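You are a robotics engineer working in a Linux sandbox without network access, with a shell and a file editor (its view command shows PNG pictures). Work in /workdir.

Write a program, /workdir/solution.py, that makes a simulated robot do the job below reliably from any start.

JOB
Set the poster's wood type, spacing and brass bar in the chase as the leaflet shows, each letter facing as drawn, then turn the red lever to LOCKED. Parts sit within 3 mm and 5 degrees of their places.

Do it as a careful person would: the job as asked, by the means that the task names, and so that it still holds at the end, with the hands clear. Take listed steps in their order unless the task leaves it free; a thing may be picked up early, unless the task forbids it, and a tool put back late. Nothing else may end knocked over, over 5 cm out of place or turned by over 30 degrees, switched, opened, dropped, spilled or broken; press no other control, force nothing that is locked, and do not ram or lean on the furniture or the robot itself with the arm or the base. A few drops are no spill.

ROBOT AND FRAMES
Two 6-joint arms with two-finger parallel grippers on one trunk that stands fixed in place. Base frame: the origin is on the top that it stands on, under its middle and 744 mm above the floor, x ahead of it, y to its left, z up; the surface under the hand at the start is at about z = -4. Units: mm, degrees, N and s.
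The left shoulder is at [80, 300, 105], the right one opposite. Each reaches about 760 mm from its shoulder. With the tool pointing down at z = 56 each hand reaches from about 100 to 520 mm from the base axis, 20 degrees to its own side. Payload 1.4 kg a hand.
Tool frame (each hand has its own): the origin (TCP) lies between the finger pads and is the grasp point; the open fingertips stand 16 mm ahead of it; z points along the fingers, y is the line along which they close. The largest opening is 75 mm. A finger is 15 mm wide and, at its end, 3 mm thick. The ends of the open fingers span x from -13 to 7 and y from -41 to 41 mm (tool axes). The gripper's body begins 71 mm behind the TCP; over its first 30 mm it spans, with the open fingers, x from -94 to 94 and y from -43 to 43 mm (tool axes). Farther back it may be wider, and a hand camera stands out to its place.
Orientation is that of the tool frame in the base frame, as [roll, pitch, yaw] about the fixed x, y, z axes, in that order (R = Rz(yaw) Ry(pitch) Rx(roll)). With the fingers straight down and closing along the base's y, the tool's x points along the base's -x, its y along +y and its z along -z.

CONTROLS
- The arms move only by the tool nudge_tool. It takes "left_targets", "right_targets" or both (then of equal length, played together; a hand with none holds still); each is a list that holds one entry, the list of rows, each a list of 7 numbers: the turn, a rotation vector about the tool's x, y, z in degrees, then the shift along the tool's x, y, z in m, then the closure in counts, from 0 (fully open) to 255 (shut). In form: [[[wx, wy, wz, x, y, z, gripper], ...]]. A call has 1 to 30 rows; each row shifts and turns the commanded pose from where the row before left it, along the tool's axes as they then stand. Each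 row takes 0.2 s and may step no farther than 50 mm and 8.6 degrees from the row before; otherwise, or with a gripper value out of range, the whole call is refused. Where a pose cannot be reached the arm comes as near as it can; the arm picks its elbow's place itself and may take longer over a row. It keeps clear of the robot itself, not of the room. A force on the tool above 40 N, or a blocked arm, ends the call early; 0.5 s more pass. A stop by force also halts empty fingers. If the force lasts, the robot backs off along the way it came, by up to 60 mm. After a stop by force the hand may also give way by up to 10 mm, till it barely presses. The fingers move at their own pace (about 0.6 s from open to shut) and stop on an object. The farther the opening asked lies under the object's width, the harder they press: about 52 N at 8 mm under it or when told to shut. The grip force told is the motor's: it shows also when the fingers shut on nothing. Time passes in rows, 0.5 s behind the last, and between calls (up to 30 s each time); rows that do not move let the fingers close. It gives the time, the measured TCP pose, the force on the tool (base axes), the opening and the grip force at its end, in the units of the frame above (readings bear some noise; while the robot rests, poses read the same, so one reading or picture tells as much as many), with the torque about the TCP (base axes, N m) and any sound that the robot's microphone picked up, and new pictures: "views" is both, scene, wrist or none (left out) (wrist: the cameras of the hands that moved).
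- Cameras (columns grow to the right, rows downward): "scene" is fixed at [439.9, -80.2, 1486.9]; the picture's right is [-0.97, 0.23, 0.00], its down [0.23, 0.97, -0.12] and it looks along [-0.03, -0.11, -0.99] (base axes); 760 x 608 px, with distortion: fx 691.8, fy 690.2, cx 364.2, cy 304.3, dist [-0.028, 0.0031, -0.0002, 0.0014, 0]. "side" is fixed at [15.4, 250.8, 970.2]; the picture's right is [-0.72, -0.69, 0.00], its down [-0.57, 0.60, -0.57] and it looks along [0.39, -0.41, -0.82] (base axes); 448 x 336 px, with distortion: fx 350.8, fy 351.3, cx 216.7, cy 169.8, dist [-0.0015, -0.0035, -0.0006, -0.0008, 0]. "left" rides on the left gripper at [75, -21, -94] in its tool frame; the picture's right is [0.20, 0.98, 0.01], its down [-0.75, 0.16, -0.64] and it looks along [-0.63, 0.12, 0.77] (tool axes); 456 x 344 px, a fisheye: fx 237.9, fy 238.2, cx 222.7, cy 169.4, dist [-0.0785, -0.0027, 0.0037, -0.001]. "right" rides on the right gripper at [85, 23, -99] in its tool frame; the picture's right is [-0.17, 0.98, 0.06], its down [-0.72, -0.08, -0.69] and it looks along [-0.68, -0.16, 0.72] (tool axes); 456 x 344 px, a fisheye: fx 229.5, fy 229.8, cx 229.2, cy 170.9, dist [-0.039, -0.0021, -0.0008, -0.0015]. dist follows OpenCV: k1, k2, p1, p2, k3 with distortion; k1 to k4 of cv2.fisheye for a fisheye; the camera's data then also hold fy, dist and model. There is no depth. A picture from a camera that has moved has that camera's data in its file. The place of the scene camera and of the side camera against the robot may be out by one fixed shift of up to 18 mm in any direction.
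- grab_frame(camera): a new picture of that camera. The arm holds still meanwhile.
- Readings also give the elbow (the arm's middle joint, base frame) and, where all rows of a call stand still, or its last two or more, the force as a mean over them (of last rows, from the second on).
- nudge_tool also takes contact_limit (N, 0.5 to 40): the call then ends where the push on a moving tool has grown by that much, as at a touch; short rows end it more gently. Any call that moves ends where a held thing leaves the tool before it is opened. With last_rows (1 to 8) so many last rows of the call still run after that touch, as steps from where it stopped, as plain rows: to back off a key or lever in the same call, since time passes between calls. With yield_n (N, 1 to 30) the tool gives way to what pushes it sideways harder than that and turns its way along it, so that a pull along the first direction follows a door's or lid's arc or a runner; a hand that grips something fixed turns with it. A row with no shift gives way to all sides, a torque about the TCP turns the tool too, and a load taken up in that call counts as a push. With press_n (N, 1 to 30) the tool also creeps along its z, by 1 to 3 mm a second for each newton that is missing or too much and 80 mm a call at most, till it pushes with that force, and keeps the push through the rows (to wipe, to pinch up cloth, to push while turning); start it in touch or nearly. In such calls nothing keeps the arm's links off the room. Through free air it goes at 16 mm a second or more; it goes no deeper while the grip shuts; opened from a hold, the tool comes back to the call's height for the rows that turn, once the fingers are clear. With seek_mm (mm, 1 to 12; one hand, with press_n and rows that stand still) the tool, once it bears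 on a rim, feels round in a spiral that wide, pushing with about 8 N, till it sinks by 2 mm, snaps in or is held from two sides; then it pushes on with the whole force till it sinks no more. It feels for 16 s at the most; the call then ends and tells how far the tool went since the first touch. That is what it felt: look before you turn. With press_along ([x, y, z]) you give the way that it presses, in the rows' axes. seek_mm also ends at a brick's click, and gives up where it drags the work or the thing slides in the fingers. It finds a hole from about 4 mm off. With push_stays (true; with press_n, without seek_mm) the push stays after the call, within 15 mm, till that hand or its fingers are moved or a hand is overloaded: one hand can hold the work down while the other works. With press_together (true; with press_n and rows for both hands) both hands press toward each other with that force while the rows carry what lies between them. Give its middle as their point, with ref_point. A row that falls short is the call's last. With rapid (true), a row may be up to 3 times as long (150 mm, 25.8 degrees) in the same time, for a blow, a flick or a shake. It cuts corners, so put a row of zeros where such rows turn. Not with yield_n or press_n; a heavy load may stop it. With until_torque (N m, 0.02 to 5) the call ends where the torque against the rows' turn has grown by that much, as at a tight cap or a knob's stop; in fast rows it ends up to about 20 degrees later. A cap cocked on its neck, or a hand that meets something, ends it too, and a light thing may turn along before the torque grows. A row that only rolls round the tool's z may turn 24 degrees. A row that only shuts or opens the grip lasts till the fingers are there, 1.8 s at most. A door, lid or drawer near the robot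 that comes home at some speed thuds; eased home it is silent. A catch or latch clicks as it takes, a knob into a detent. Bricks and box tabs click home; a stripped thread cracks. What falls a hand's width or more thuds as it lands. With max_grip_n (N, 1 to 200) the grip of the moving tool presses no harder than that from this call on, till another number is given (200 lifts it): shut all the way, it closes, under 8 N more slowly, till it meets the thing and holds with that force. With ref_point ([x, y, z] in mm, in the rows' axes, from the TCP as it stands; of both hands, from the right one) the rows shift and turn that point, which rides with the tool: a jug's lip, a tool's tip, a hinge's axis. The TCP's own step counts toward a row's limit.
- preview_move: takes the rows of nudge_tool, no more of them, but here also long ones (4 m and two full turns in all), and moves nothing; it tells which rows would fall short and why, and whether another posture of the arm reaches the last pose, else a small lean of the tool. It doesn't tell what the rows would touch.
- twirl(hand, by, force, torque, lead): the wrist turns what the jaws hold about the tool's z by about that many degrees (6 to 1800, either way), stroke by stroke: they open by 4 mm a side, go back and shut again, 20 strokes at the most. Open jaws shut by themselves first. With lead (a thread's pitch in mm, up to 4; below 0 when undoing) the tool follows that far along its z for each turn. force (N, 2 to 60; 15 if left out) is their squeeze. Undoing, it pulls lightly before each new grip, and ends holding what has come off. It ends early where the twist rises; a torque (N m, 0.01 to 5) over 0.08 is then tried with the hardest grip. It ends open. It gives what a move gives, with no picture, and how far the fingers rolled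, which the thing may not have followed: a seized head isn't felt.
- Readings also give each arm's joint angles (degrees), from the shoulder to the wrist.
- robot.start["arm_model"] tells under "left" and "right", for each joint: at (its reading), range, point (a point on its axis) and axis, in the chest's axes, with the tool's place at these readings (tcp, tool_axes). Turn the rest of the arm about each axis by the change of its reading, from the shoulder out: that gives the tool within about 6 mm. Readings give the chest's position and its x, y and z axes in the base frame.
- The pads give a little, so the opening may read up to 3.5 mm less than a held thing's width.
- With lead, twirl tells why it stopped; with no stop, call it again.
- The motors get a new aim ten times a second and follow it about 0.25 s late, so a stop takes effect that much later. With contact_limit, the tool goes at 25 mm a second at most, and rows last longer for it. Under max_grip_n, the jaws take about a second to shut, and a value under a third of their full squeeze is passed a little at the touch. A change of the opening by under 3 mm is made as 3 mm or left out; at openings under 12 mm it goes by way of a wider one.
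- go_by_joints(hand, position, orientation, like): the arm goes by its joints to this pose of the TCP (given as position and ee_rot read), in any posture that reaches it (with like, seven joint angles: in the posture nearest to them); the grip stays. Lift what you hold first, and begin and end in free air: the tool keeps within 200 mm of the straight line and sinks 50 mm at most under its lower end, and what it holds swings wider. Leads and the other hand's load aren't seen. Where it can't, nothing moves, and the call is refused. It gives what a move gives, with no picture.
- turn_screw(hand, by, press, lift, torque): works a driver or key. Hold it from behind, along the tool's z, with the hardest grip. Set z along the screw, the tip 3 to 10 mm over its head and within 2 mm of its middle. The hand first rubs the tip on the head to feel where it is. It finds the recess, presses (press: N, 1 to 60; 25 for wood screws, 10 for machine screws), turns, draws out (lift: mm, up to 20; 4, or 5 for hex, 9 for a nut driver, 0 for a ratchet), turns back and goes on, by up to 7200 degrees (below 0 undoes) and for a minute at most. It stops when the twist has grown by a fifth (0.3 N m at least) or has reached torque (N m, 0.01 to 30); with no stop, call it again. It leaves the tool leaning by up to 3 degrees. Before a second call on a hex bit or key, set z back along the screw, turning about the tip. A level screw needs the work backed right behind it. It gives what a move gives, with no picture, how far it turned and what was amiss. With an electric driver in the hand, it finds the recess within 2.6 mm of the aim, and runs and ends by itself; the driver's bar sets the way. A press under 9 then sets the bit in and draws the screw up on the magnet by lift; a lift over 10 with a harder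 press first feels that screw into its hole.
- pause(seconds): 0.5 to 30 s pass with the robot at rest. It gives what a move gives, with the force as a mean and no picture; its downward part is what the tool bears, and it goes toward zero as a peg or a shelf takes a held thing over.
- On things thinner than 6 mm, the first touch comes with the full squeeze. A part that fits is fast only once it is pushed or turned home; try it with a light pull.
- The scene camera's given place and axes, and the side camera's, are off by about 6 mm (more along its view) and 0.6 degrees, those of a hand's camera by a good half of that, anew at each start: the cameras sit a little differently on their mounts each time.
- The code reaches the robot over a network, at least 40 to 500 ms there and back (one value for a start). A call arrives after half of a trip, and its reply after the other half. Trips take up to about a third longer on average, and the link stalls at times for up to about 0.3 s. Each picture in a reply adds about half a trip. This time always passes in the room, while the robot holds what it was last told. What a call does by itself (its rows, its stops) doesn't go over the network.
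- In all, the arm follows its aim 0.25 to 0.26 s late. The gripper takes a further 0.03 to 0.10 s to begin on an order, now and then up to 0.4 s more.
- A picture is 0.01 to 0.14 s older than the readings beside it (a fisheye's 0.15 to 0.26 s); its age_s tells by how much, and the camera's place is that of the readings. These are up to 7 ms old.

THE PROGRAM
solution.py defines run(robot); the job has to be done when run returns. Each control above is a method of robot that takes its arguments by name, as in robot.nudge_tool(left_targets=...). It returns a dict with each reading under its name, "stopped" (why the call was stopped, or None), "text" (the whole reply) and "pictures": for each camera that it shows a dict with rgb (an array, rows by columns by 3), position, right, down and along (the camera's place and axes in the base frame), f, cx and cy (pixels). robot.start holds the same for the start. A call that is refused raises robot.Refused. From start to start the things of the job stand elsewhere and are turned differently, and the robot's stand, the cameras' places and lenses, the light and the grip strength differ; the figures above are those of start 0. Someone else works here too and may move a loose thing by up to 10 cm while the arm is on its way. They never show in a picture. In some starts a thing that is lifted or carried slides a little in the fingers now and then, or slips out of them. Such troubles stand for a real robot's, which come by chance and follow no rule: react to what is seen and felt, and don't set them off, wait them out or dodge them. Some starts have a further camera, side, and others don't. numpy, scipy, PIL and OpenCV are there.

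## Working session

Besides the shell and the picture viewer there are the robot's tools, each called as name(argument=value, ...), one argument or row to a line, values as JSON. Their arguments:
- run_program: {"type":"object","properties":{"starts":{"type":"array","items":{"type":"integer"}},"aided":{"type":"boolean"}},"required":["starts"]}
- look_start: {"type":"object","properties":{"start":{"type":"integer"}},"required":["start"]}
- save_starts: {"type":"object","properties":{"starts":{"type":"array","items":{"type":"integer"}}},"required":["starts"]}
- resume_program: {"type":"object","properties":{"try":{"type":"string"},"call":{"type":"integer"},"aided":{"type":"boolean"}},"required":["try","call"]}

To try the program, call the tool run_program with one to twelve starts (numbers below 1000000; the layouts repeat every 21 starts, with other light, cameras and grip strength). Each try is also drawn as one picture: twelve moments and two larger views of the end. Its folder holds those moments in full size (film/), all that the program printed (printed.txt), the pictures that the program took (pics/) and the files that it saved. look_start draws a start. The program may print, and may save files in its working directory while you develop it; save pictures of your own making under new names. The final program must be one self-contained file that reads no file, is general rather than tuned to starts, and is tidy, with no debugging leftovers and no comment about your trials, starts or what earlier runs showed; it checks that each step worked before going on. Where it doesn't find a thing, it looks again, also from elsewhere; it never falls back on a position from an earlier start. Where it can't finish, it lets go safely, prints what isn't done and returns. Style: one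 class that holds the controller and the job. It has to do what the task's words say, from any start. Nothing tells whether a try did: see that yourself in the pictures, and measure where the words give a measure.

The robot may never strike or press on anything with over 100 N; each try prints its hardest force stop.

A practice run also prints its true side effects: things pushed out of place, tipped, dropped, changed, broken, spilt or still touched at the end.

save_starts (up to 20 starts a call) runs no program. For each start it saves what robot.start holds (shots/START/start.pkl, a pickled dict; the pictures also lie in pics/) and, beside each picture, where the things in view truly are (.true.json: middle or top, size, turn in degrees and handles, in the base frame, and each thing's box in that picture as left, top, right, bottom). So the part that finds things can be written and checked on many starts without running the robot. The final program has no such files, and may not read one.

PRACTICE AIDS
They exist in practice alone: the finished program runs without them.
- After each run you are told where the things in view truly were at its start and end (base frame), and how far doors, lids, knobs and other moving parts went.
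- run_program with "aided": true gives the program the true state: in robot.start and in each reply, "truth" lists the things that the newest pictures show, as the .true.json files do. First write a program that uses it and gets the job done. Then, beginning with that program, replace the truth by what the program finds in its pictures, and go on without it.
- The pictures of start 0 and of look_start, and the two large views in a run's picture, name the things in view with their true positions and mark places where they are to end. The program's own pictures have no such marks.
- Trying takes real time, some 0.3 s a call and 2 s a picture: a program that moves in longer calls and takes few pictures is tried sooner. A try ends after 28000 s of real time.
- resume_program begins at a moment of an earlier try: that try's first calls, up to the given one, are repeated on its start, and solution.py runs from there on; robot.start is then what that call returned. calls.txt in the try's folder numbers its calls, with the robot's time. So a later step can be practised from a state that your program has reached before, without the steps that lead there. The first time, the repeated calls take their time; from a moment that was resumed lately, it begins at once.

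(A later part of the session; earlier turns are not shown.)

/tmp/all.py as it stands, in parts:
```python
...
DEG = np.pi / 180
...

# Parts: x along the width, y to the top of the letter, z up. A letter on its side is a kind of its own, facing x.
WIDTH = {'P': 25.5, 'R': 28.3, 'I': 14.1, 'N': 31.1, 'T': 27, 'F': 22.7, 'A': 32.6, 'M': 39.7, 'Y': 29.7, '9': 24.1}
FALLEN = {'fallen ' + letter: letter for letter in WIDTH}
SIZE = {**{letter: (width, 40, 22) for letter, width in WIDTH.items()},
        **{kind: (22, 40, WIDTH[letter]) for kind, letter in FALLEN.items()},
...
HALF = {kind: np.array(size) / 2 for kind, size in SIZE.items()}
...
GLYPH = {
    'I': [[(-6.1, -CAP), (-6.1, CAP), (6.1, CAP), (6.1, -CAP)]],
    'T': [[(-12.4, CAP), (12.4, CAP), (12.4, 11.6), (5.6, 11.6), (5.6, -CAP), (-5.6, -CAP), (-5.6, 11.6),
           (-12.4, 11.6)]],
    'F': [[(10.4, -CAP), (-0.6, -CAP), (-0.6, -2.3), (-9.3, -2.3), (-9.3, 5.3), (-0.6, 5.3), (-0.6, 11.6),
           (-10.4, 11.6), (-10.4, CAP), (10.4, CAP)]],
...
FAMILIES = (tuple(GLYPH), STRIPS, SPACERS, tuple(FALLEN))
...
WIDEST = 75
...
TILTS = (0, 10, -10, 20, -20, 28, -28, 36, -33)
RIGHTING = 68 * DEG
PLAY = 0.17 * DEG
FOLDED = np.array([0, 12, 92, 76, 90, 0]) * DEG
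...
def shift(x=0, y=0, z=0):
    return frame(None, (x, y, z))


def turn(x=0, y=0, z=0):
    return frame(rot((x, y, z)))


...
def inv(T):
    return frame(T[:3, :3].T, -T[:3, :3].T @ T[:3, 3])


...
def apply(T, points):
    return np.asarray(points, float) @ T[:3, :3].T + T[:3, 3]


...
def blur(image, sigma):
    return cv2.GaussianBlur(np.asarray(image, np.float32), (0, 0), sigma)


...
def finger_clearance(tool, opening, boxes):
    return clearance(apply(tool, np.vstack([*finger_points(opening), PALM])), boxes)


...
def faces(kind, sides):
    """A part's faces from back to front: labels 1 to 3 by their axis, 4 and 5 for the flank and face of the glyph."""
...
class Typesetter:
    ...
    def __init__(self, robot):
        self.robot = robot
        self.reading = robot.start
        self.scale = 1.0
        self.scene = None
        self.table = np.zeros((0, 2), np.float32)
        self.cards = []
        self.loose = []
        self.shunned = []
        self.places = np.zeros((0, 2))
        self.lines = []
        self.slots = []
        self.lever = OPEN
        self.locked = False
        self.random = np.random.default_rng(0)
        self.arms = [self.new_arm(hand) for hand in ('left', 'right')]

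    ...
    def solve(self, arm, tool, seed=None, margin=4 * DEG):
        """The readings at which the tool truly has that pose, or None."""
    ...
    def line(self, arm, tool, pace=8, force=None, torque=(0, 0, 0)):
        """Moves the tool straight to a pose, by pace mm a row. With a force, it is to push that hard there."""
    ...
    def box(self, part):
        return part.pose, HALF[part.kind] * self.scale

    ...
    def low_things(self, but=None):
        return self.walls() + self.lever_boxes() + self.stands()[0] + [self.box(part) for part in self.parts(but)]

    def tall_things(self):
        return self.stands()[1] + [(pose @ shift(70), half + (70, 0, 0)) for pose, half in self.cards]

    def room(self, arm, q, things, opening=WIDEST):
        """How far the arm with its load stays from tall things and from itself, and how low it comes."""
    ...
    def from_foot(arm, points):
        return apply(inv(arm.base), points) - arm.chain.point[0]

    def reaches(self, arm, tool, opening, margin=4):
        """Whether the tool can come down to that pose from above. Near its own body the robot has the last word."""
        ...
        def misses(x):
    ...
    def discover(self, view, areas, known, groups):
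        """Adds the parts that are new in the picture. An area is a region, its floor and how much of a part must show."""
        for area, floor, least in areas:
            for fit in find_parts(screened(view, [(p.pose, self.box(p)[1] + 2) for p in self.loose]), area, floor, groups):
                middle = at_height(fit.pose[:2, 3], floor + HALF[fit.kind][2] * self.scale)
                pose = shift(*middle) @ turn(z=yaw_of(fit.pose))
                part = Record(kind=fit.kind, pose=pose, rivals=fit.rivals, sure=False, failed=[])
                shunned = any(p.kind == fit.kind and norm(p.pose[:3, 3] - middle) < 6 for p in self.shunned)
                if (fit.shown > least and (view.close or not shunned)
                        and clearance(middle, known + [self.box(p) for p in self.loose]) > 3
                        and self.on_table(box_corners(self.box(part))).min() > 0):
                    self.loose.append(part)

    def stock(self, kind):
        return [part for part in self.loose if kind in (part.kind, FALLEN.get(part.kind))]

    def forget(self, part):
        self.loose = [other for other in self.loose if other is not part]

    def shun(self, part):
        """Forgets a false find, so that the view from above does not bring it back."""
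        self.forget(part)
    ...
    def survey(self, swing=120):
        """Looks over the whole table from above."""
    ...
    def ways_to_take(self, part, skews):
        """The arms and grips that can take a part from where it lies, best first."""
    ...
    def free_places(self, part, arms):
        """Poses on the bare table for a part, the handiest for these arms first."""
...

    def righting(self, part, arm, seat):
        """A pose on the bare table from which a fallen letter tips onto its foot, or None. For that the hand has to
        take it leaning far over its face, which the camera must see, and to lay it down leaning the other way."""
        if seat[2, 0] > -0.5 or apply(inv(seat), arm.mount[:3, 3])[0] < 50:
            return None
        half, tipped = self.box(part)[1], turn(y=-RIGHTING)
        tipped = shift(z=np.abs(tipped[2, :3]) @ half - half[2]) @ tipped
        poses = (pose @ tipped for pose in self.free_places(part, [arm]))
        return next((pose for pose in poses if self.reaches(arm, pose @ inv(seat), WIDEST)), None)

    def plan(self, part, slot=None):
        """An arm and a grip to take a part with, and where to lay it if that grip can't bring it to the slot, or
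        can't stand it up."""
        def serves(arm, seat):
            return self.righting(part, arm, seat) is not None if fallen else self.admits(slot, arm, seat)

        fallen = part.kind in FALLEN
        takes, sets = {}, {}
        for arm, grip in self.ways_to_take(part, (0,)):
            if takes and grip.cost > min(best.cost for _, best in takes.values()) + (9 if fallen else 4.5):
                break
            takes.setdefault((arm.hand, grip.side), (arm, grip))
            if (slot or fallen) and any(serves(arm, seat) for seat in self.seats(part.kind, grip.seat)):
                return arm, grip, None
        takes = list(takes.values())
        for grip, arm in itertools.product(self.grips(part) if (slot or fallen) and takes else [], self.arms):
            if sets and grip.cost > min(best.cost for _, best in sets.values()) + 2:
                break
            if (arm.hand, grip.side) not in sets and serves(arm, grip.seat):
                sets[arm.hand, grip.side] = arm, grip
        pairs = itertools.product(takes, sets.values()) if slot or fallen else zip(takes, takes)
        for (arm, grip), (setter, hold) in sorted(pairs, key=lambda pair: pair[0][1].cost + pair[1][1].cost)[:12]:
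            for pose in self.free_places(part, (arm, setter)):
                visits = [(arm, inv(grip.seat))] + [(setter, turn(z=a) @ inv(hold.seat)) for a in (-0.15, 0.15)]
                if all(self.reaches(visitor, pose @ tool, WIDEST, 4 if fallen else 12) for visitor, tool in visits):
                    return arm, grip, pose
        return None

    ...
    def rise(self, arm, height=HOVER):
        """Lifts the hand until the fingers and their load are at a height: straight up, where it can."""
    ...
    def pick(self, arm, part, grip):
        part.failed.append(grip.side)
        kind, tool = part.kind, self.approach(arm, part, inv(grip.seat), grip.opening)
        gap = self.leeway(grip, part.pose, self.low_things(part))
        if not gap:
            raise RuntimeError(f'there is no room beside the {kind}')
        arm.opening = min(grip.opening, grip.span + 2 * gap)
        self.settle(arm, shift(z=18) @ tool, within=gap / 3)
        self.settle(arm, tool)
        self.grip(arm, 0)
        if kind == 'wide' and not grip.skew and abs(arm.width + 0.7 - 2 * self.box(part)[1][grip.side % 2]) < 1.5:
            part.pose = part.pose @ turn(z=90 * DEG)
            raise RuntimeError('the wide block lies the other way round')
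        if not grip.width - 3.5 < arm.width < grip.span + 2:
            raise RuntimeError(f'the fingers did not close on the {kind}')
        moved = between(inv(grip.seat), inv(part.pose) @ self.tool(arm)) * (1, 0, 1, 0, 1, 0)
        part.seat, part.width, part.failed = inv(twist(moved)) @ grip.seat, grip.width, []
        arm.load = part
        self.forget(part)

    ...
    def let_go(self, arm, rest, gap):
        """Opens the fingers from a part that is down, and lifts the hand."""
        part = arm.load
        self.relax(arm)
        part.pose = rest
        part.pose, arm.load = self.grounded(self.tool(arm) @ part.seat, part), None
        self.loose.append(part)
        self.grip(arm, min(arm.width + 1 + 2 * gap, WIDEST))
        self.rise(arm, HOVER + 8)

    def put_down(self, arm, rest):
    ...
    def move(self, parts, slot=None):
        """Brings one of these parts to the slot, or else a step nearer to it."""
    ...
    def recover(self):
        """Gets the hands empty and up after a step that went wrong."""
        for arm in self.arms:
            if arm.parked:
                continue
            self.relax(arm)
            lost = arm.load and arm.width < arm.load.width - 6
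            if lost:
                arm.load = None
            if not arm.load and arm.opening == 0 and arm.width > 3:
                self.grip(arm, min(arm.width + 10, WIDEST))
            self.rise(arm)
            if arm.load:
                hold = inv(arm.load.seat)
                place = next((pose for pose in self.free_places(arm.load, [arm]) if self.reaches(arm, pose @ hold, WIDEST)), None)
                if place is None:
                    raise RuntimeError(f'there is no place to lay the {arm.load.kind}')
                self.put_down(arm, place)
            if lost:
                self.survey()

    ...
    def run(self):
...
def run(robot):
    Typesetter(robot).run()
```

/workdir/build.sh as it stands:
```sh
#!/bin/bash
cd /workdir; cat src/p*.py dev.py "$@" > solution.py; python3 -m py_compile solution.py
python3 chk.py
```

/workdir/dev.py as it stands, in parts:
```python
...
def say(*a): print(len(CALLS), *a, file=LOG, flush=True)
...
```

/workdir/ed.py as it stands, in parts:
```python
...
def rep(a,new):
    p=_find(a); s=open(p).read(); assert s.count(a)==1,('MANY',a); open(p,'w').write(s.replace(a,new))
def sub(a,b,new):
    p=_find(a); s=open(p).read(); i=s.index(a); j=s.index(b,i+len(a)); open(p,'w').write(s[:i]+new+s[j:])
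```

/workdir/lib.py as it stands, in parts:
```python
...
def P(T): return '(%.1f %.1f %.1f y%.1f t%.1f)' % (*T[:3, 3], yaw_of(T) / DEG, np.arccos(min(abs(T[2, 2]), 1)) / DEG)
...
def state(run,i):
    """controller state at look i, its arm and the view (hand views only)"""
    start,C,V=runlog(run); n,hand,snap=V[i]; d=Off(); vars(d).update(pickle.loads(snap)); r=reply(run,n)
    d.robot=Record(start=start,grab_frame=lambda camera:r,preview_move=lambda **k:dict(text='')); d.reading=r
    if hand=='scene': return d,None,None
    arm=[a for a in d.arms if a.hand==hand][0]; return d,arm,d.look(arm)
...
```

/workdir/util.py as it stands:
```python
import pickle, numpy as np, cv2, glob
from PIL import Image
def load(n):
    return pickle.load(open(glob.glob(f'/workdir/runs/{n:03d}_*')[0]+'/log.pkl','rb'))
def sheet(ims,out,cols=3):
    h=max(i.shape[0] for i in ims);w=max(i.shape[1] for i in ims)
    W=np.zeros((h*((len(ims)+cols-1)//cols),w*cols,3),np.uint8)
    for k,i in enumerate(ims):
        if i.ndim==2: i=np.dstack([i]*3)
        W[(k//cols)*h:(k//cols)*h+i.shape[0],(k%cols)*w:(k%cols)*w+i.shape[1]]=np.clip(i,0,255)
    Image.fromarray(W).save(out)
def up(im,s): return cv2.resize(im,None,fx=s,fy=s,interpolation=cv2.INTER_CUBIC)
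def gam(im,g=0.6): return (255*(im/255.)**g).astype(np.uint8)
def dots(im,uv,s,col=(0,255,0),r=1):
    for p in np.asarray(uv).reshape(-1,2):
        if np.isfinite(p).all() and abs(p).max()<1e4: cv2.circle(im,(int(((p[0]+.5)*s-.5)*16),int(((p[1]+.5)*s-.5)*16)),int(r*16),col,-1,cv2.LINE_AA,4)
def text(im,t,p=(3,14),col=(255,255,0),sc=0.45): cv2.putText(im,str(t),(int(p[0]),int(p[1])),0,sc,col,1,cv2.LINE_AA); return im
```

```bash
cd /workdir && cat ed.py && grep -n "'bar'\|STRIPS\|SPACERS\|FALLEN" src/p*.py | cut -c1-170
```

```text
import glob
def _find(a):
    hits=[p for p in sorted(glob.glob('/workdir/src/p*.py'))+['/workdir/dev.py'] if a in open(p).read()]
    assert hits,('NOT FOUND',a); return hits[0]
def rep(a,new):
    p=_find(a); s=open(p).read(); assert s.count(a)==1,('MANY',a); open(p,'w').write(s.replace(a,new))
def sub(a,b,new):
    p=_find(a); s=open(p).read(); i=s.index(a); j=s.index(b,i+len(a)); open(p,'w').write(s[:i]+new+s[j:])
src/p0_head.py:31:FALLEN = {'fallen ' + letter: letter for letter in WIDTH}
src/p0_head.py:33:        **{kind: (22, 40, WIDTH[letter]) for kind, letter in FALLEN.items()},
src/p0_head.py:34:        'narrow': (16.6, 40, 14.1), 'wide': (44.9, 40, 14.1), 'reglet': (142.8, 12, 14.1), 'bar': (142.8, 12, 14.1)}
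src/p0_head.py:36:STRIPS = ('reglet', 'bar')
src/p0_head.py:37:SPACERS = ('narrow', 'wide')
src/p0_head.py:38:EITHER_WAY = ('I', 'N') + SPACERS + STRIPS
src/p0_head.py:63:FAMILIES = (tuple(GLYPH), STRIPS, SPACERS, tuple(FALLEN))
src/p0_head.py:67:COLOUR = {**dict.fromkeys([*GLYPH, *FALLEN], (1.02, 0.85, 0.6)), 'reglet': (0.76, 0.48, 0.37), 'bar': (1.0, 0.79, 0.37)}
src/p0_head.py:74:         ('M', 'A', 'Y', 'narrow', '9'), ('bar',)]
src/p4_parts.py:41:    if kind in FALLEN:
src/p4_parts.py:42:        points, spans = faces(FALLEN[kind], (-sides[2], sides[1], sides[0]))
src/p4_parts.py:48:        body.append((int(axis) + 1, [dense(np.where(corners > 0, high, low), 12 if kind in STRIPS else 3)]))
src/p4_parts.py:70:    light = 0.55 + (gleam - 0.55) * np.abs(pose[2, [2, 1, 0, 0, 0] if kind in FALLEN else [0, 1, 2, 2, 2]])
src/p4_parts.py:103:    if kind in SPACERS:
src/p4_parts.py:130:    lights = np.arange(0.5, 2.4 if kind == 'bar' else 1.7, 0.02)
src/p4_parts.py:131:    lit = np.minimum(d.usual * lights[:, None, None], GLARE if kind == 'bar' else 2)
src/p4_parts.py:205:        m = int((reach + half[0] * (kind in STRIPS)) / step)
src/p4_parts.py:209:        if kind in SPACERS:
src/p4_parts.py:220:        for yaw in range(0, 180 if kind in EITHER_WAY else 360, 4 if kind in STRIPS else 12 if kind in GLYPH else 9):
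src/p4_parts.py:233:    if kind in SPACERS:
src/p4_parts.py:239:    for gleam in GLEAMS if kind == 'bar' else (1,):
src/p4_parts.py:252:    rough = [g for g in rough if g[0] > rough[0][0] - 0.3 * abs(rough[0][0]) and (g[0] > 0 or g[1] not in SPACERS)]
src/p4_parts.py:287:    if fit.kind in FALLEN and fit.misfit > 0.13:
src/p4_parts.py:289:    return plausible(fit) and (fit.shown > 0.72 or fit.kind in (*GLYPH, *STRIPS))
src/p4_parts.py:300:        strength = blur(edges, 5 / zoom) / 0.35 if kinds == SPACERS else warmth / (0.05 + 0.07 * light)
src/p4_parts.py:302:        for _ in range(15 if kinds == SPACERS else 40):
src/p4_parts.py:307:            strength[grow(box_outline(view, (shift(*spot), 12 + 8 * (kinds == SPACERS)))[0], 1)] = 0
src/p5_class.py:102:            if arm.load and arm.load.kind == 'bar':
src/p5_class.py:453:        self.discover(view, areas, known, [(*GLYPH, *STRIPS), SPACERS])
src/p5_class.py:455:        fallen = [kind for kind, letter in FALLEN.items() if len(self.stock(letter)) < wanted.count(letter)]
src/p5_class.py:473:        return [part for part in self.loose if kind in (part.kind, FALLEN.get(part.kind))]
src/p6_job.py:95:        rest = shift(-4.2 if slot.kind == 'bar' else -SHORT * self.scale) @ slot.pose
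src/p6_job.py:99:        if slot.kind in STRIPS:
src/p6_job.py:110:        offsets = (0, 14, -14, 22, -22, 35, -35) if part.kind in STRIPS else (0, 3, -3, 6, -6, 10, -10)
src/p6_job.py:202:        fallen = part.kind in FALLEN
src/p6_job.py:344:        if part.kind == 'bar':
src/p6_job.py:348:        sigma = np.repeat((0.3, 0.005), 3) * (3 if part.kind in SPACERS else 1)
src/p6_job.py:382:        part.kind = FALLEN[part.kind]
src/p6_job.py:419:            if part.kind in STRIPS:
src/p6_job.py:472:                elif part.kind in FALLEN:
src/p6_job.py:557:            for across in () if slot.home else (35, -35) if slot.kind in STRIPS else (0,):
src/p6_job.py:638:                  if part.kind in FALLEN or (np.abs(part.pose[:2, 3]) < INNER * self.scale).all()]
```

```bash
cd /workdir && python3 - <<'E'
from ed import *
rep("A letter on its side is a kind of its own, facing x.\n", "A part on its side is a kind of its own; a fallen\n# letter faces x.\n")
rep("SIZE = {**{letter:", """ROLLED = {'rolled ' + kind: kind for kind in ('narrow', 'reglet', 'bar')}
RIGHTED = {**FALLEN, **ROLLED}
OTHER_SIDE = {**ROLLED, **{kind: rolled for rolled, kind in ROLLED.items()}}
SIZE = {**{letter:""")
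rep("'bar': (142.8, 12, 14.1)}\n", "'bar': (142.8, 12, 14.1),\n        'rolled narrow': (14.1, 40, 16.6), 'rolled reglet': (142.8, 14.1, 12), 'rolled bar': (142.8, 14.1, 12)}\n")
rep("""STRIPS = ('reglet', 'bar')
SPACERS = ('narrow', 'wide')
""", """BRASS = ('bar', 'rolled bar')
STRIPS = ('reglet', 'rolled reglet') + BRASS
SPACERS = ('narrow', 'rolled narrow', 'wide')
""")
rep("FAMILIES = (tuple(GLYPH), STRIPS, SPACERS, tuple(FALLEN))", "FAMILIES = (tuple(GLYPH), ('reglet', 'bar'), ('narrow', 'wide'), tuple(FALLEN), *((kind,) for kind in ROLLED))")
rep("RIGHTING = 68 * DEG\n", "TIP_OVER, ROLL_OVER = 68 * DEG, 57 * DEG\n")
rep("2.4 if kind == 'bar' else 1.7", "2.4 if kind in BRASS else 1.7")
rep("GLARE if kind == 'bar' else 2", "GLARE if kind in BRASS else 2")
rep("GLEAMS if kind == 'bar' else", "GLEAMS if kind in BRASS else")
rep("        strength = blur(edges, 5 / zoom) / 0.35 if kinds == SPACERS else", "        steel = kinds[0] in SPACERS\n        strength = blur(edges, 5 / zoom) / 0.35 if steel else")
rep("range(15 if kinds == SPACERS else 40)", "range(15 if steel else 40)")
rep("12 + 8 * (kinds == SPACERS)", "12 + 8 * steel")
rep("arm.load.kind == 'bar':", "arm.load.kind in BRASS:")
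rep("[(*GLYPH, *STRIPS), SPACERS])", "[FAMILIES[0] + FAMILIES[1], FAMILIES[2]])")
rep("(part.kind, FALLEN.get(part.kind))]", "(part.kind, RIGHTED.get(part.kind))]")
rep("""                    self.loose.append(part)

    def stock(""", """                    self.loose.append(part)
                    if part.kind == 'narrow' and 'narrow' in self.dropped:
                        self.turn_into(part, 'rolled narrow')  # till the fingers have measured it

    def turn_into(self, part, kind):
        \"\"\"Notes that a part lies on another of its faces.\"\"\"
        part.pose = shift(z=(HALF[kind][2] - HALF[part.kind][2]) * self.scale) @ part.pose
        part.kind, part.failed = kind, []

    def stock(""")
rep("        self.shunned = []\n        self.places", "        self.shunned = []\n        self.dropped = set()\n        self.places")
sub("    def righting(self, part, arm, seat):", "    def plan(self", '''    def righting(self, part, arm, seat):
        """A pose on the bare table from which a part on its side tips onto its foot, or None. A plain part is
        rolled sideways. A letter has to be taken with the hand leaning far over its face, which the camera must
        see, and is laid down with the hand leaning the other way."""
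        half, things = self.box(part)[1], self.low_things(part)
        if part.kind in ROLLED:
            axis = np.eye(3)[half.argmax()]
            suits, turns = abs(seat[0, :3] @ axis) > 0.97, [turn(*sense * ROLL_OVER * axis) for sense in (1, -1)]
        else:
            suits, turns = seat[2, 0] < -0.5 and apply(inv(seat), arm.mount[:3, 3])[0] > 50, [turn(y=-TIP_OVER)]
        for place in self.free_places(part, [arm]) if suits else ():
            for tipped in turns:
                pose = place @ shift(z=np.abs(tipped[2, :3]) @ half - half[2]) @ tipped
                tool = pose @ inv(seat)
                if finger_clearance(tool, 50, things) > 4 and self.reaches(arm, tool, WIDEST):
                    return pose
        return None

''')
rep("        fallen = part.kind in FALLEN\n", "        fallen = part.kind in RIGHTED\n")
sub("        if kind == 'wide' and not grip.skew and", "        if not grip.width - 3.5", """        misses = np.abs(arm.width + 0.65 - 2 * self.box(part)[1])
        if kind == 'wide' and not grip.skew and misses[grip.side % 2] < 1.5:
            part.pose = part.pose @ turn(z=90 * DEG)
            raise RuntimeError('the wide block lies the other way round')
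        if kind in OTHER_SIDE and not grip.skew and misses[2] < 1.1:
            self.turn_into(part, OTHER_SIDE[kind])
            raise RuntimeError(f'the {kind} lies on another side')
""")
rep("        if part.kind == 'bar':\n            return", "        if part.kind in ('bar', *ROLLED):\n            return")
rep('''        """Opens the fingers from a part that is down, and lifts the hand."""''', '''        """Opens the fingers from a part that is down, draws out one that lies under it, and lifts the hand."""''')
rep("""        self.grip(arm, min(arm.width + 1 + 2 * gap, WIDEST))
""", """        under = abs(self.tool(arm)[2, 1]) > 0.5
        self.grip(arm, min(arm.width + (6 if under else 1 + 2 * gap), WIDEST))
        if under:
            self.line(arm, self.tool(arm) @ shift(z=-25), pace=3, force=(0, 0, 0))
""")
rep("""        part.kind = FALLEN[part.kind]
        part.pose[2, 3]""", """        part.kind = RIGHTED[part.kind]
        part.pose[2, 3]""")
rep("                elif part.kind in FALLEN:", "                elif part.kind in RIGHTED:")
rep("                  if part.kind in FALLEN or (np", "                  if part.kind in RIGHTED or (np")
rep("""            if lost:
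                arm.load = None
""", """            if lost:
                self.dropped.add(arm.load.kind)
                arm.load = None
""")
E
cat > j_roll.py <<'E'
def job(d):
    work = d.work
    def rigged():
        done = []
        for kind in ['narrow', 'reglet', 'bar', 'reglet']:
            try:
                ways = [(p, *w) for p in d.loose if p.kind == kind and not any(p is o for o in done) and d.from_foot(d.arms[0], p.pose[:3, 3])[0] > 100 for w in itertools.islice((w for w in d.ways_to_take(p, (0,)) if w[1].width < 25 and w[1].tilt == 0), 1)]
                if not ways: continue
                part, arm, grip = ways[0]; done.append(part)
                d.pick(arm, part, grip); d.rise(arm)
                ROLLED[kind] = kind
                place = d.righting(part, arm, grip.seat)
                if place is not None: d.put_down(arm, place); say('TOPPLED', kind, P(place))
                del ROLLED[kind]
                if place is None: d.recover(); say('NOPLACE')
            except RuntimeError as e:
                ROLLED.pop(kind, 0); say('RIG', e); d.recover()
        d.dropped.add('narrow'); d.loose = [p for p in d.loose if p.kind not in ('narrow', 'reglet', 'bar')]
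        d.survey()
        for n in range(22):
            todo = [p for p in d.loose if p.kind in ROLLED] or [p for p in d.loose if p.kind in OTHER_SIDE and not hasattr(p, 'ok')]
            if not todo: break
            try:
                p = todo[0]
                if p.kind in ROLLED: d.move([p])
                else:
                    w = next((w for w in d.ways_to_take(p, (0,)) if w[1].width < 25), None)
                    if w is None: p.ok = 0; continue
                    d.pick(w[0], p, w[1]); say('GAUGED', p.kind, w[0].width - w[1].width); p.ok = 1; d.let_go(w[0], p.pose, 6)
            except RuntimeError as e:
                say('TROUBLE', e); d.recover()
    d.work = rigged
    d.run()
E
./build.sh j_roll.py; cat lib.py | head -60
```

```text
find_parts undefined {'DEBUG'}
turn_lever undefined {'say'}
work undefined {'say'}
import glob
_s=''.join(open(_f).read() for _f in sorted(glob.glob('/workdir/src/p*.py'))); open('/tmp/all.py','w').write(_s); exec(compile(_s,'/tmp/all.py','exec')); say=print
from util import load,sheet,up,gam,dots,text,pickle
np.set_printoptions(suppress=True,linewidth=200,precision=2)
SCALE={0:1.143,1:1.044,2:1.028,3:1.12,4:.982,5:1.029,6:1.143,7:1.081,8:.994,9:1.093,10:1.071}
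DEBUG=[0]
def P(T): return '(%.1f %.1f %.1f y%.1f t%.1f)' % (*T[:3, 3], yaw_of(T) / DEG, np.arccos(min(abs(T[2, 2]), 1)) / DEG)
_R={}
def runlog(run):
    if run not in _R: _R.clear(); _R[run]=pickle.load(open(f'/workdir/runs/{run}/log.pkl','rb'))
    return _R[run]
def reply(run,n):
    out=dict(runlog(run)[1][n-1][2]); out['pictures']={k:{**p,'rgb':cv2.imdecode(p['rgb'],1)} for k,p in out.get('pictures',{}).items()}; return out
class Off(Typesetter):
    def __init__(s): pass
    def follow(s,*a,**k): pass
    def send(s,*a,**k): pass
    def park(s,*a,**k): pass
def state(run,i):
    """controller state at look i, its arm and the view (hand views only)"""
    start,C,V=runlog(run); n,hand,snap=V[i]; d=Off(); vars(d).update(pickle.loads(snap)); r=reply(run,n)
    d.robot=Record(start=start,grab_frame=lambda camera:r,preview_move=lambda **k:dict(text='')); d.reading=r
    if hand=='scene': return d,None,None
    arm=[a for a in d.arms if a.hand==hand][0]; return d,arm,d.look(arm)
def show(v,parts=(),s=1,hid=True):
    im=np.clip(v.image*190,0,255).astype(np.uint8)
    if hid: im[v.hidden]=im[v.hidden]*[.6,.8,.6]+[0,30,0]
    im=up(im,s) if s!=1 else im
    for p in parts:
        c=box_corners((p.pose,HALF[p.kind]*v.scale)); uv=(pixels(v,dense(c[4:],6))+.5)*s-.5
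        cv2.polylines(im,[(uv*16).astype(np.int32)],True,(0,0,255),1,cv2.LINE_AA,4); text(im,p.kind[:3],uv.max(0),(255,0,0))
    return im
```

```bash
cd /workdir && export OMP_NUM_THREADS=1 && python3 - <<'E'
from ed import *
rep("""COLOUR = {**dict.fromkeys([*GLYPH, *FALLEN], (1.02, 0.85, 0.6)), 'reglet': (0.76, 0.48, 0.37), 'bar': (1.0, 0.79, 0.37)}""",
"""COLOUR = {**dict.fromkeys([*GLYPH, *FALLEN], (1.02, 0.85, 0.6)), **dict.fromkeys(STRIPS, (0.76, 0.48, 0.37)),
          **dict.fromkeys(BRASS, (1.0, 0.79, 0.37))}""")
E
./build.sh j_roll.py; cat > t_roll.py <<'E'
from lib import *
import time,sys
for run in sys.argv[1:]:
    run=run.replace('_','_start')
    d,arm,v=state(run,18); d.dropped=set()
    for a in d.arms: a.load=None
    for p in list(d.loose):
        if p.kind in OTHER_SIDE:
            d.turn_into(p,OTHER_SIDE[p.kind]); t=time.time(); r=d.plan(p)
            s=''
            if r and r[2] is None:
                pose=d.righting(p,r[0],r[1].seat); q=d.solve(r[0],pose@inv(r[1].seat)); s=(P(pose),q/DEG,d.room(r[0],q,d.tall_things(),20))
            print(run,p.kind,r and (r[0].hand,r[1].side,r[1].tilt,r[2] is not None),'%.1fs'%(time.time()-t),s)
E
python3 t_roll.py 030_308 030_300 030_304 030_310
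```

```text
find_parts undefined {'DEBUG'}
turn_lever undefined {'say'}
work undefined {'say'}
030_start308 rolled bar ('left', 2, 0, False) 0.1s ('(25.0 250.0 4.5 y-120.0 t57.0)', array([  5.1 ,   2.08, 161.46, -35.5 ,  64.68,  73.17]), (np.float64(6.138039284108778), np.float64(-6.304749122876814)))
030_start308 rolled reglet ('right', 0, 0, False) 0.3s ('(75.0 -450.0 4.5 y-90.0 t57.0)', array([-64.56,  15.72, 137.05, -11.78,  44.66,  49.21]), (np.float64(6.138004432088394), np.float64(-6.304790398906551)))
030_start308 rolled reglet ('right', 0, 0, False) 0.3s ('(75.0 -450.0 4.5 y-90.0 t57.0)', array([-64.56,  15.72, 137.05, -11.78,  44.66,  49.21]), (np.float64(6.138004432088394), np.float64(-6.304790398906551)))
030_start308 rolled narrow ('left', 3, 10, False) 0.3s ('(100.0 325.0 5.9 y90.0 t57.0)', array([-10.39,  45.88,  83.03,  58.7 ,  32.13, -13.46]), (np.float64(6.934633175434634), np.float64(-6.304471847551646)))
030_start300 rolled bar ('right', 2, 10, False) 0.1s ('(100.0 -250.0 4.5 y150.0 t57.0)', array([-40.58,  35.7 , 101.19,  41.89,  30.87,  -0.61]), (np.float64(6.979835634841464), np.float64(-6.259156142524656)))
030_start300 rolled reglet ('right', 2, 0, False) 0.1s ('(100.0 -350.0 4.5 y120.0 t57.0)', array([-52.1 ,  37.71,  99.05,  32.38,  32.61,  17.37]), (np.float64(6.183565427275958), np.float64(-6.258950611053137)))
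030_start300 rolled reglet ('left', 0, 0, False) 0.1s ('(50.0 250.0 4.5 y-0.0 t57.0)', array([ 10.3 ,  30.66, 111.26,  25.22,  35.24,  14.03]), (np.float64(6.184429312177137), np.float64(-6.257730551110008)))
030_start300 rolled narrow ('right', 1, 0, False) 0.3s ('(100.0 -350.0 6.0 y-150.0 t57.0)', array([-51.8 ,  37.7 ,  99.1 ,  31.91,  32.68,  17.88]), (np.float64(6.183560747929377), np.float64(-6.258951435324239)))
030_start304 rolled bar ('left', 0, 0, False) 0.2s ('(-25.0 -200.0 4.2 y-0.0 t57.0)', array([ 26.26,  16.52, 136.15,  -2.95,  37.84,  37.4 ]), (np.float64(5.907691248593778), np.float64(-6.535105985664748)))
030_start304 rolled reglet ('left', 2, 0, False) 0.2s ('(-25.0 -200.0 4.2 y60.0 t57.0)', array([ 75.08,   5.59, 156.59, -32.94, 121.86, -63.29]), (np.float64(5.907690008457145), np.float64(-6.535106019133314)))
030_start304 rolled reglet ('left', 0, 0, False) 0.2s ('(-25.0 -200.0 4.2 y-0.0 t57.0)', array([ 26.26,  16.52, 136.15,  -2.95,  37.84,  37.4 ]), (np.float64(5.907691248593778), np.float64(-6.535105985664748)))
030_start304 rolled narrow ('left', 3, 0, False) 0.1s ('(-50.0 -175.0 5.6 y-30.0 t57.0)', array([ 78.85,  -0.7 , 162.78, -31.17, 124.69, -60.29]), (np.float64(5.907689777650731), np.float64(-6.535105354493139)))
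030_start310 rolled bar ('left', 0, 0, False) 0.3s ('(50.0 200.0 4.5 y90.0 t57.0)', array([-48.03,   5.93, 155.53, -24.59,  51.77,  58.49]), (np.float64(6.109154462678916), np.float64(-6.333772569879269)))
030_start310 rolled reglet ('right', 0, 0, False) 0.1s ('(0.0 -450.0 4.5 y-0.0 t57.0)', array([-12.87,  28.06, 116.57,  53.18,  35.74, -19.29]), (np.float64(6.116123758623793), np.float64(-6.326673946044082)))
030_start310 rolled reglet ('left', 0, 0, False) 0.4s ('(50.0 200.0 4.5 y90.0 t57.0)', array([-48.03,   5.93, 155.53, -24.59,  51.77,  58.49]), (np.float64(6.109154462678916), np.float64(-6.333772569879269)))
030_start310 rolled narrow ('right', 3, 0, False) 0.2s ('(-50.0 -450.0 5.9 y60.0 t57.0)', array([-22.77,  -2.31, 155.55,  14.78,  34.02,  16.5 ]), (np.float64(6.115887803643169), np.float64(-6.326780008602299)))
```

run_program(
  starts=[308,300,304],
)

```text
start 308: the program ran to its end; ended at 808 s after 378 calls; force stops 0; side effects: none; picture: runs/031_start308/film.png
truly, at the start (base frame, mm): poster letter p middle [300.0, -453.0, 11.0], turned 38.0 degrees; poster letter r middle [205.0, 267.0, 11.0], turned 1.0 degrees; poster letter i middle [489.0, 141.0, 11.0], turned 109.0 degrees; poster letter n middle [86.0, -43.0, 11.0], turned -173.0 degrees; poster letter t middle [137.0, 36.0, 11.0], turned -128.0 degrees; narrow spacing block middle [403.0, -290.0, 7.0], turned 89.0 degrees; reglet strip middle [165.0, -295.0, 7.0], turned 64.0 degrees; poster letter f middle [303.0, 57.0, 11.0], turned -33.0 degrees; poster letter a middle [212.0, -500.0, 11.0], turned 74.0 degrees; poster letter i middle [120.0, -411.0, 11.0], turned -109.0 degrees; poster letter r middle [78.0, 49.0, 11.0], turned 167.0 degrees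; wide spacing block middle [268.0, 165.0, 7.0], turned 95.0 degrees; reglet strip middle [461.0, -272.0, 7.0], turned -104.0 degrees; poster letter m middle [275.0, -272.0, 11.0], turned -92.0 degrees; poster letter a middle [311.0, 322.0, 11.0], turned -172.0 degrees; poster letter y middle [433.0, -492.0, 11.0], turned -135.0 degrees
truly, at the end (base frame, mm): poster letter p middle [300.0, -453.0, 11.0], turned 38.0 degrees; poster letter r middle [205.0, 267.0, 11.0], turned 1.0 degrees; poster letter i middle [489.0, 141.0, 11.0], turned 109.0 degrees; poster letter n middle [86.0, -43.0, 11.0], turned -173.0 degrees; poster letter t middle [137.0, 36.0, 11.0], turned -128.0 degrees; narrow spacing block middle [386.0, -264.0, 7.0], turned 25.0 degrees; reglet strip middle [163.0, -294.0, 7.0], turned 64.0 degrees; poster letter f middle [303.0, 57.0, 11.0], turned -33.0 degrees; poster letter a middle [212.0, -500.0, 11.0], turned 74.0 degrees; poster letter i middle [120.0, -411.0, 11.0], turned -109.0 degrees; poster letter r middle [78.0, 49.0, 11.0], turned 167.0 degrees; wide spacing block middle [268.0, 165.0, 7.0], turned 95.0 degrees; reglet strip middle [364.0, -542.0, 6.0], turned 84.0 degrees; poster letter m middle [275.0, -272.0, 11.0], turned -92.0 degrees; poster letter a middle [311.0, 322.0, 11.0], turned -172.0 degrees; poster letter y middle [433.0, -492.0, 11.0], turned -135.0 degrees

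start 300: the program ran to its end; ended at 694 s after 334 calls; force stops 0; side effects: none; picture: runs/031_start300/film.png
truly, at the start (base frame, mm): poster letter p middle [100.0, 172.0, 10.0], turned 147.0 degrees; poster letter r middle [273.0, 59.0, 10.0], turned 38.0 degrees; poster letter i middle [210.0, -317.0, 10.0], turned -29.0 degrees; poster letter n middle [258.0, -555.0, 10.0], turned 43.0 degrees; poster letter t middle [103.0, 98.0, 10.0], turned 53.0 degrees; narrow spacing block middle [123.0, -123.0, 5.0], turned -176.0 degrees; reglet strip middle [423.0, 98.0, 5.0], turned -87.0 degrees; poster letter f middle [359.0, -310.0, 10.0], turned -79.0 degrees; poster letter a middle [402.0, 233.0, 10.0], turned 170.0 degrees; poster letter i middle [94.0, -67.0, 10.0], turned -56.0 degrees; poster letter r middle [296.0, -386.0, 10.0], turned 150.0 degrees; wide spacing block middle [203.0, 245.0, 5.0], turned -108.0 degrees; reglet strip middle [144.0, -571.0, 5.0], turned -86.0 degrees; poster letter m middle [155.0, -297.0, 10.0], turned -3.0 degrees; poster letter a middle [318.0, -522.0, 10.0], turned 148.0 degrees; poster letter y middle [345.0, 4.0, 10.0], turned 88.0 degrees
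truly, at the end (base frame, mm): poster letter p middle [100.0, 172.0, 10.0], turned 147.0 degrees; poster letter r middle [273.0, 59.0, 10.0], turned 38.0 degrees; poster letter i middle [210.0, -317.0, 10.0], turned -29.0 degrees; poster letter n middle [258.0, -555.0, 10.0], turned 43.0 degrees; poster letter t middle [103.0, 98.0, 10.0], turned 53.0 degrees; narrow spacing block middle [126.0, -123.0, 5.0], turned -178.0 degrees; reglet strip middle [374.0, 75.0, 4.0], turned 179.0 degrees; poster letter f middle [359.0, -310.0, 10.0], turned -79.0 degrees; poster letter a middle [402.0, 233.0, 10.0], turned 170.0 degrees; poster letter i middle [94.0, -67.0, 10.0], turned -56.0 degrees; poster letter r middle [296.0, -386.0, 10.0], turned 150.0 degrees; wide spacing block middle [203.0, 245.0, 5.0], turned -108.0 degrees; reglet strip middle [144.0, -571.0, 5.0], turned -86.0 degrees; poster letter m middle [155.0, -297.0, 10.0], turned -3.0 degrees; poster letter a middle [318.0, -522.0, 10.0], turned 148.0 degrees; poster letter y middle [345.0, 4.0, 10.0], turned 88.0 degrees

start 304: the program ran to its end; ended at 431 s after 196 calls; force stops 0; side effects: none; picture: runs/031_start304/film.png
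truly, at the start (base frame, mm): poster letter p middle [325.0, -252.0, 5.0], turned -179.0 degrees; poster letter r middle [392.0, 475.0, 5.0], turned -51.0 degrees; poster letter i middle [391.0, -55.0, 5.0], turned 111.0 degrees; poster letter n middle [143.0, 276.0, 5.0], turned -123.0 degrees; poster letter t middle [270.0, 500.0, 5.0], turned -144.0 degrees; narrow spacing block middle [320.0, -40.0, 1.0], turned -180.0 degrees; reglet strip middle [197.0, -91.0, 1.0], turned 114.0 degrees; poster letter f middle [461.0, 586.0, 5.0], turned -49.0 degrees; poster letter a middle [373.0, -121.0, 5.0], turned -163.0 degrees; poster letter i middle [494.0, 324.0, 5.0], turned -3.0 degrees; poster letter r middle [296.0, 378.0, 5.0], turned -140.0 degrees; wide spacing block middle [432.0, 62.0, 1.0], turned 141.0 degrees; reglet strip middle [85.0, 100.0, 1.0], turned 1.0 degrees; poster letter m middle [138.0, -130.0, 5.0], turned 138.0 degrees; poster letter a middle [366.0, 397.0, 5.0], turned 106.0 degrees; poster letter y middle [79.0, -76.0, 5.0], turned -27.0 degrees
truly, at the end (base frame, mm): poster letter p middle [325.0, -252.0, 5.0], turned -179.0 degrees; poster letter r middle [392.0, 475.0, 5.0], turned -51.0 degrees; poster letter i middle [391.0, -55.0, 5.0], turned 111.0 degrees; poster letter n middle [143.0, 276.0, 5.0], turned -123.0 degrees; poster letter t middle [270.0, 500.0, 5.0], turned -144.0 degrees; narrow spacing block middle [322.0, -39.0, 1.0], turned -174.0 degrees; reglet strip middle [358.0, 559.0, 1.0], turned -95.0 degrees; poster letter f middle [461.0, 586.0, 5.0], turned -49.0 degrees; poster letter a middle [373.0, -121.0, 5.0], turned -163.0 degrees; poster letter i middle [494.0, 324.0, 5.0], turned -3.0 degrees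; poster letter r middle [296.0, 378.0, 5.0], turned -140.0 degrees; wide spacing block middle [432.0, 62.0, 1.0], turned 141.0 degrees; reglet strip middle [85.0, 100.0, 1.0], turned 1.0 degrees; poster letter m middle [138.0, -130.0, 5.0], turned 138.0 degrees; poster letter a middle [366.0, 397.0, 5.0], turned 106.0 degrees; poster letter y middle [79.0, -76.0, 5.0], turned -27.0 degrees
```

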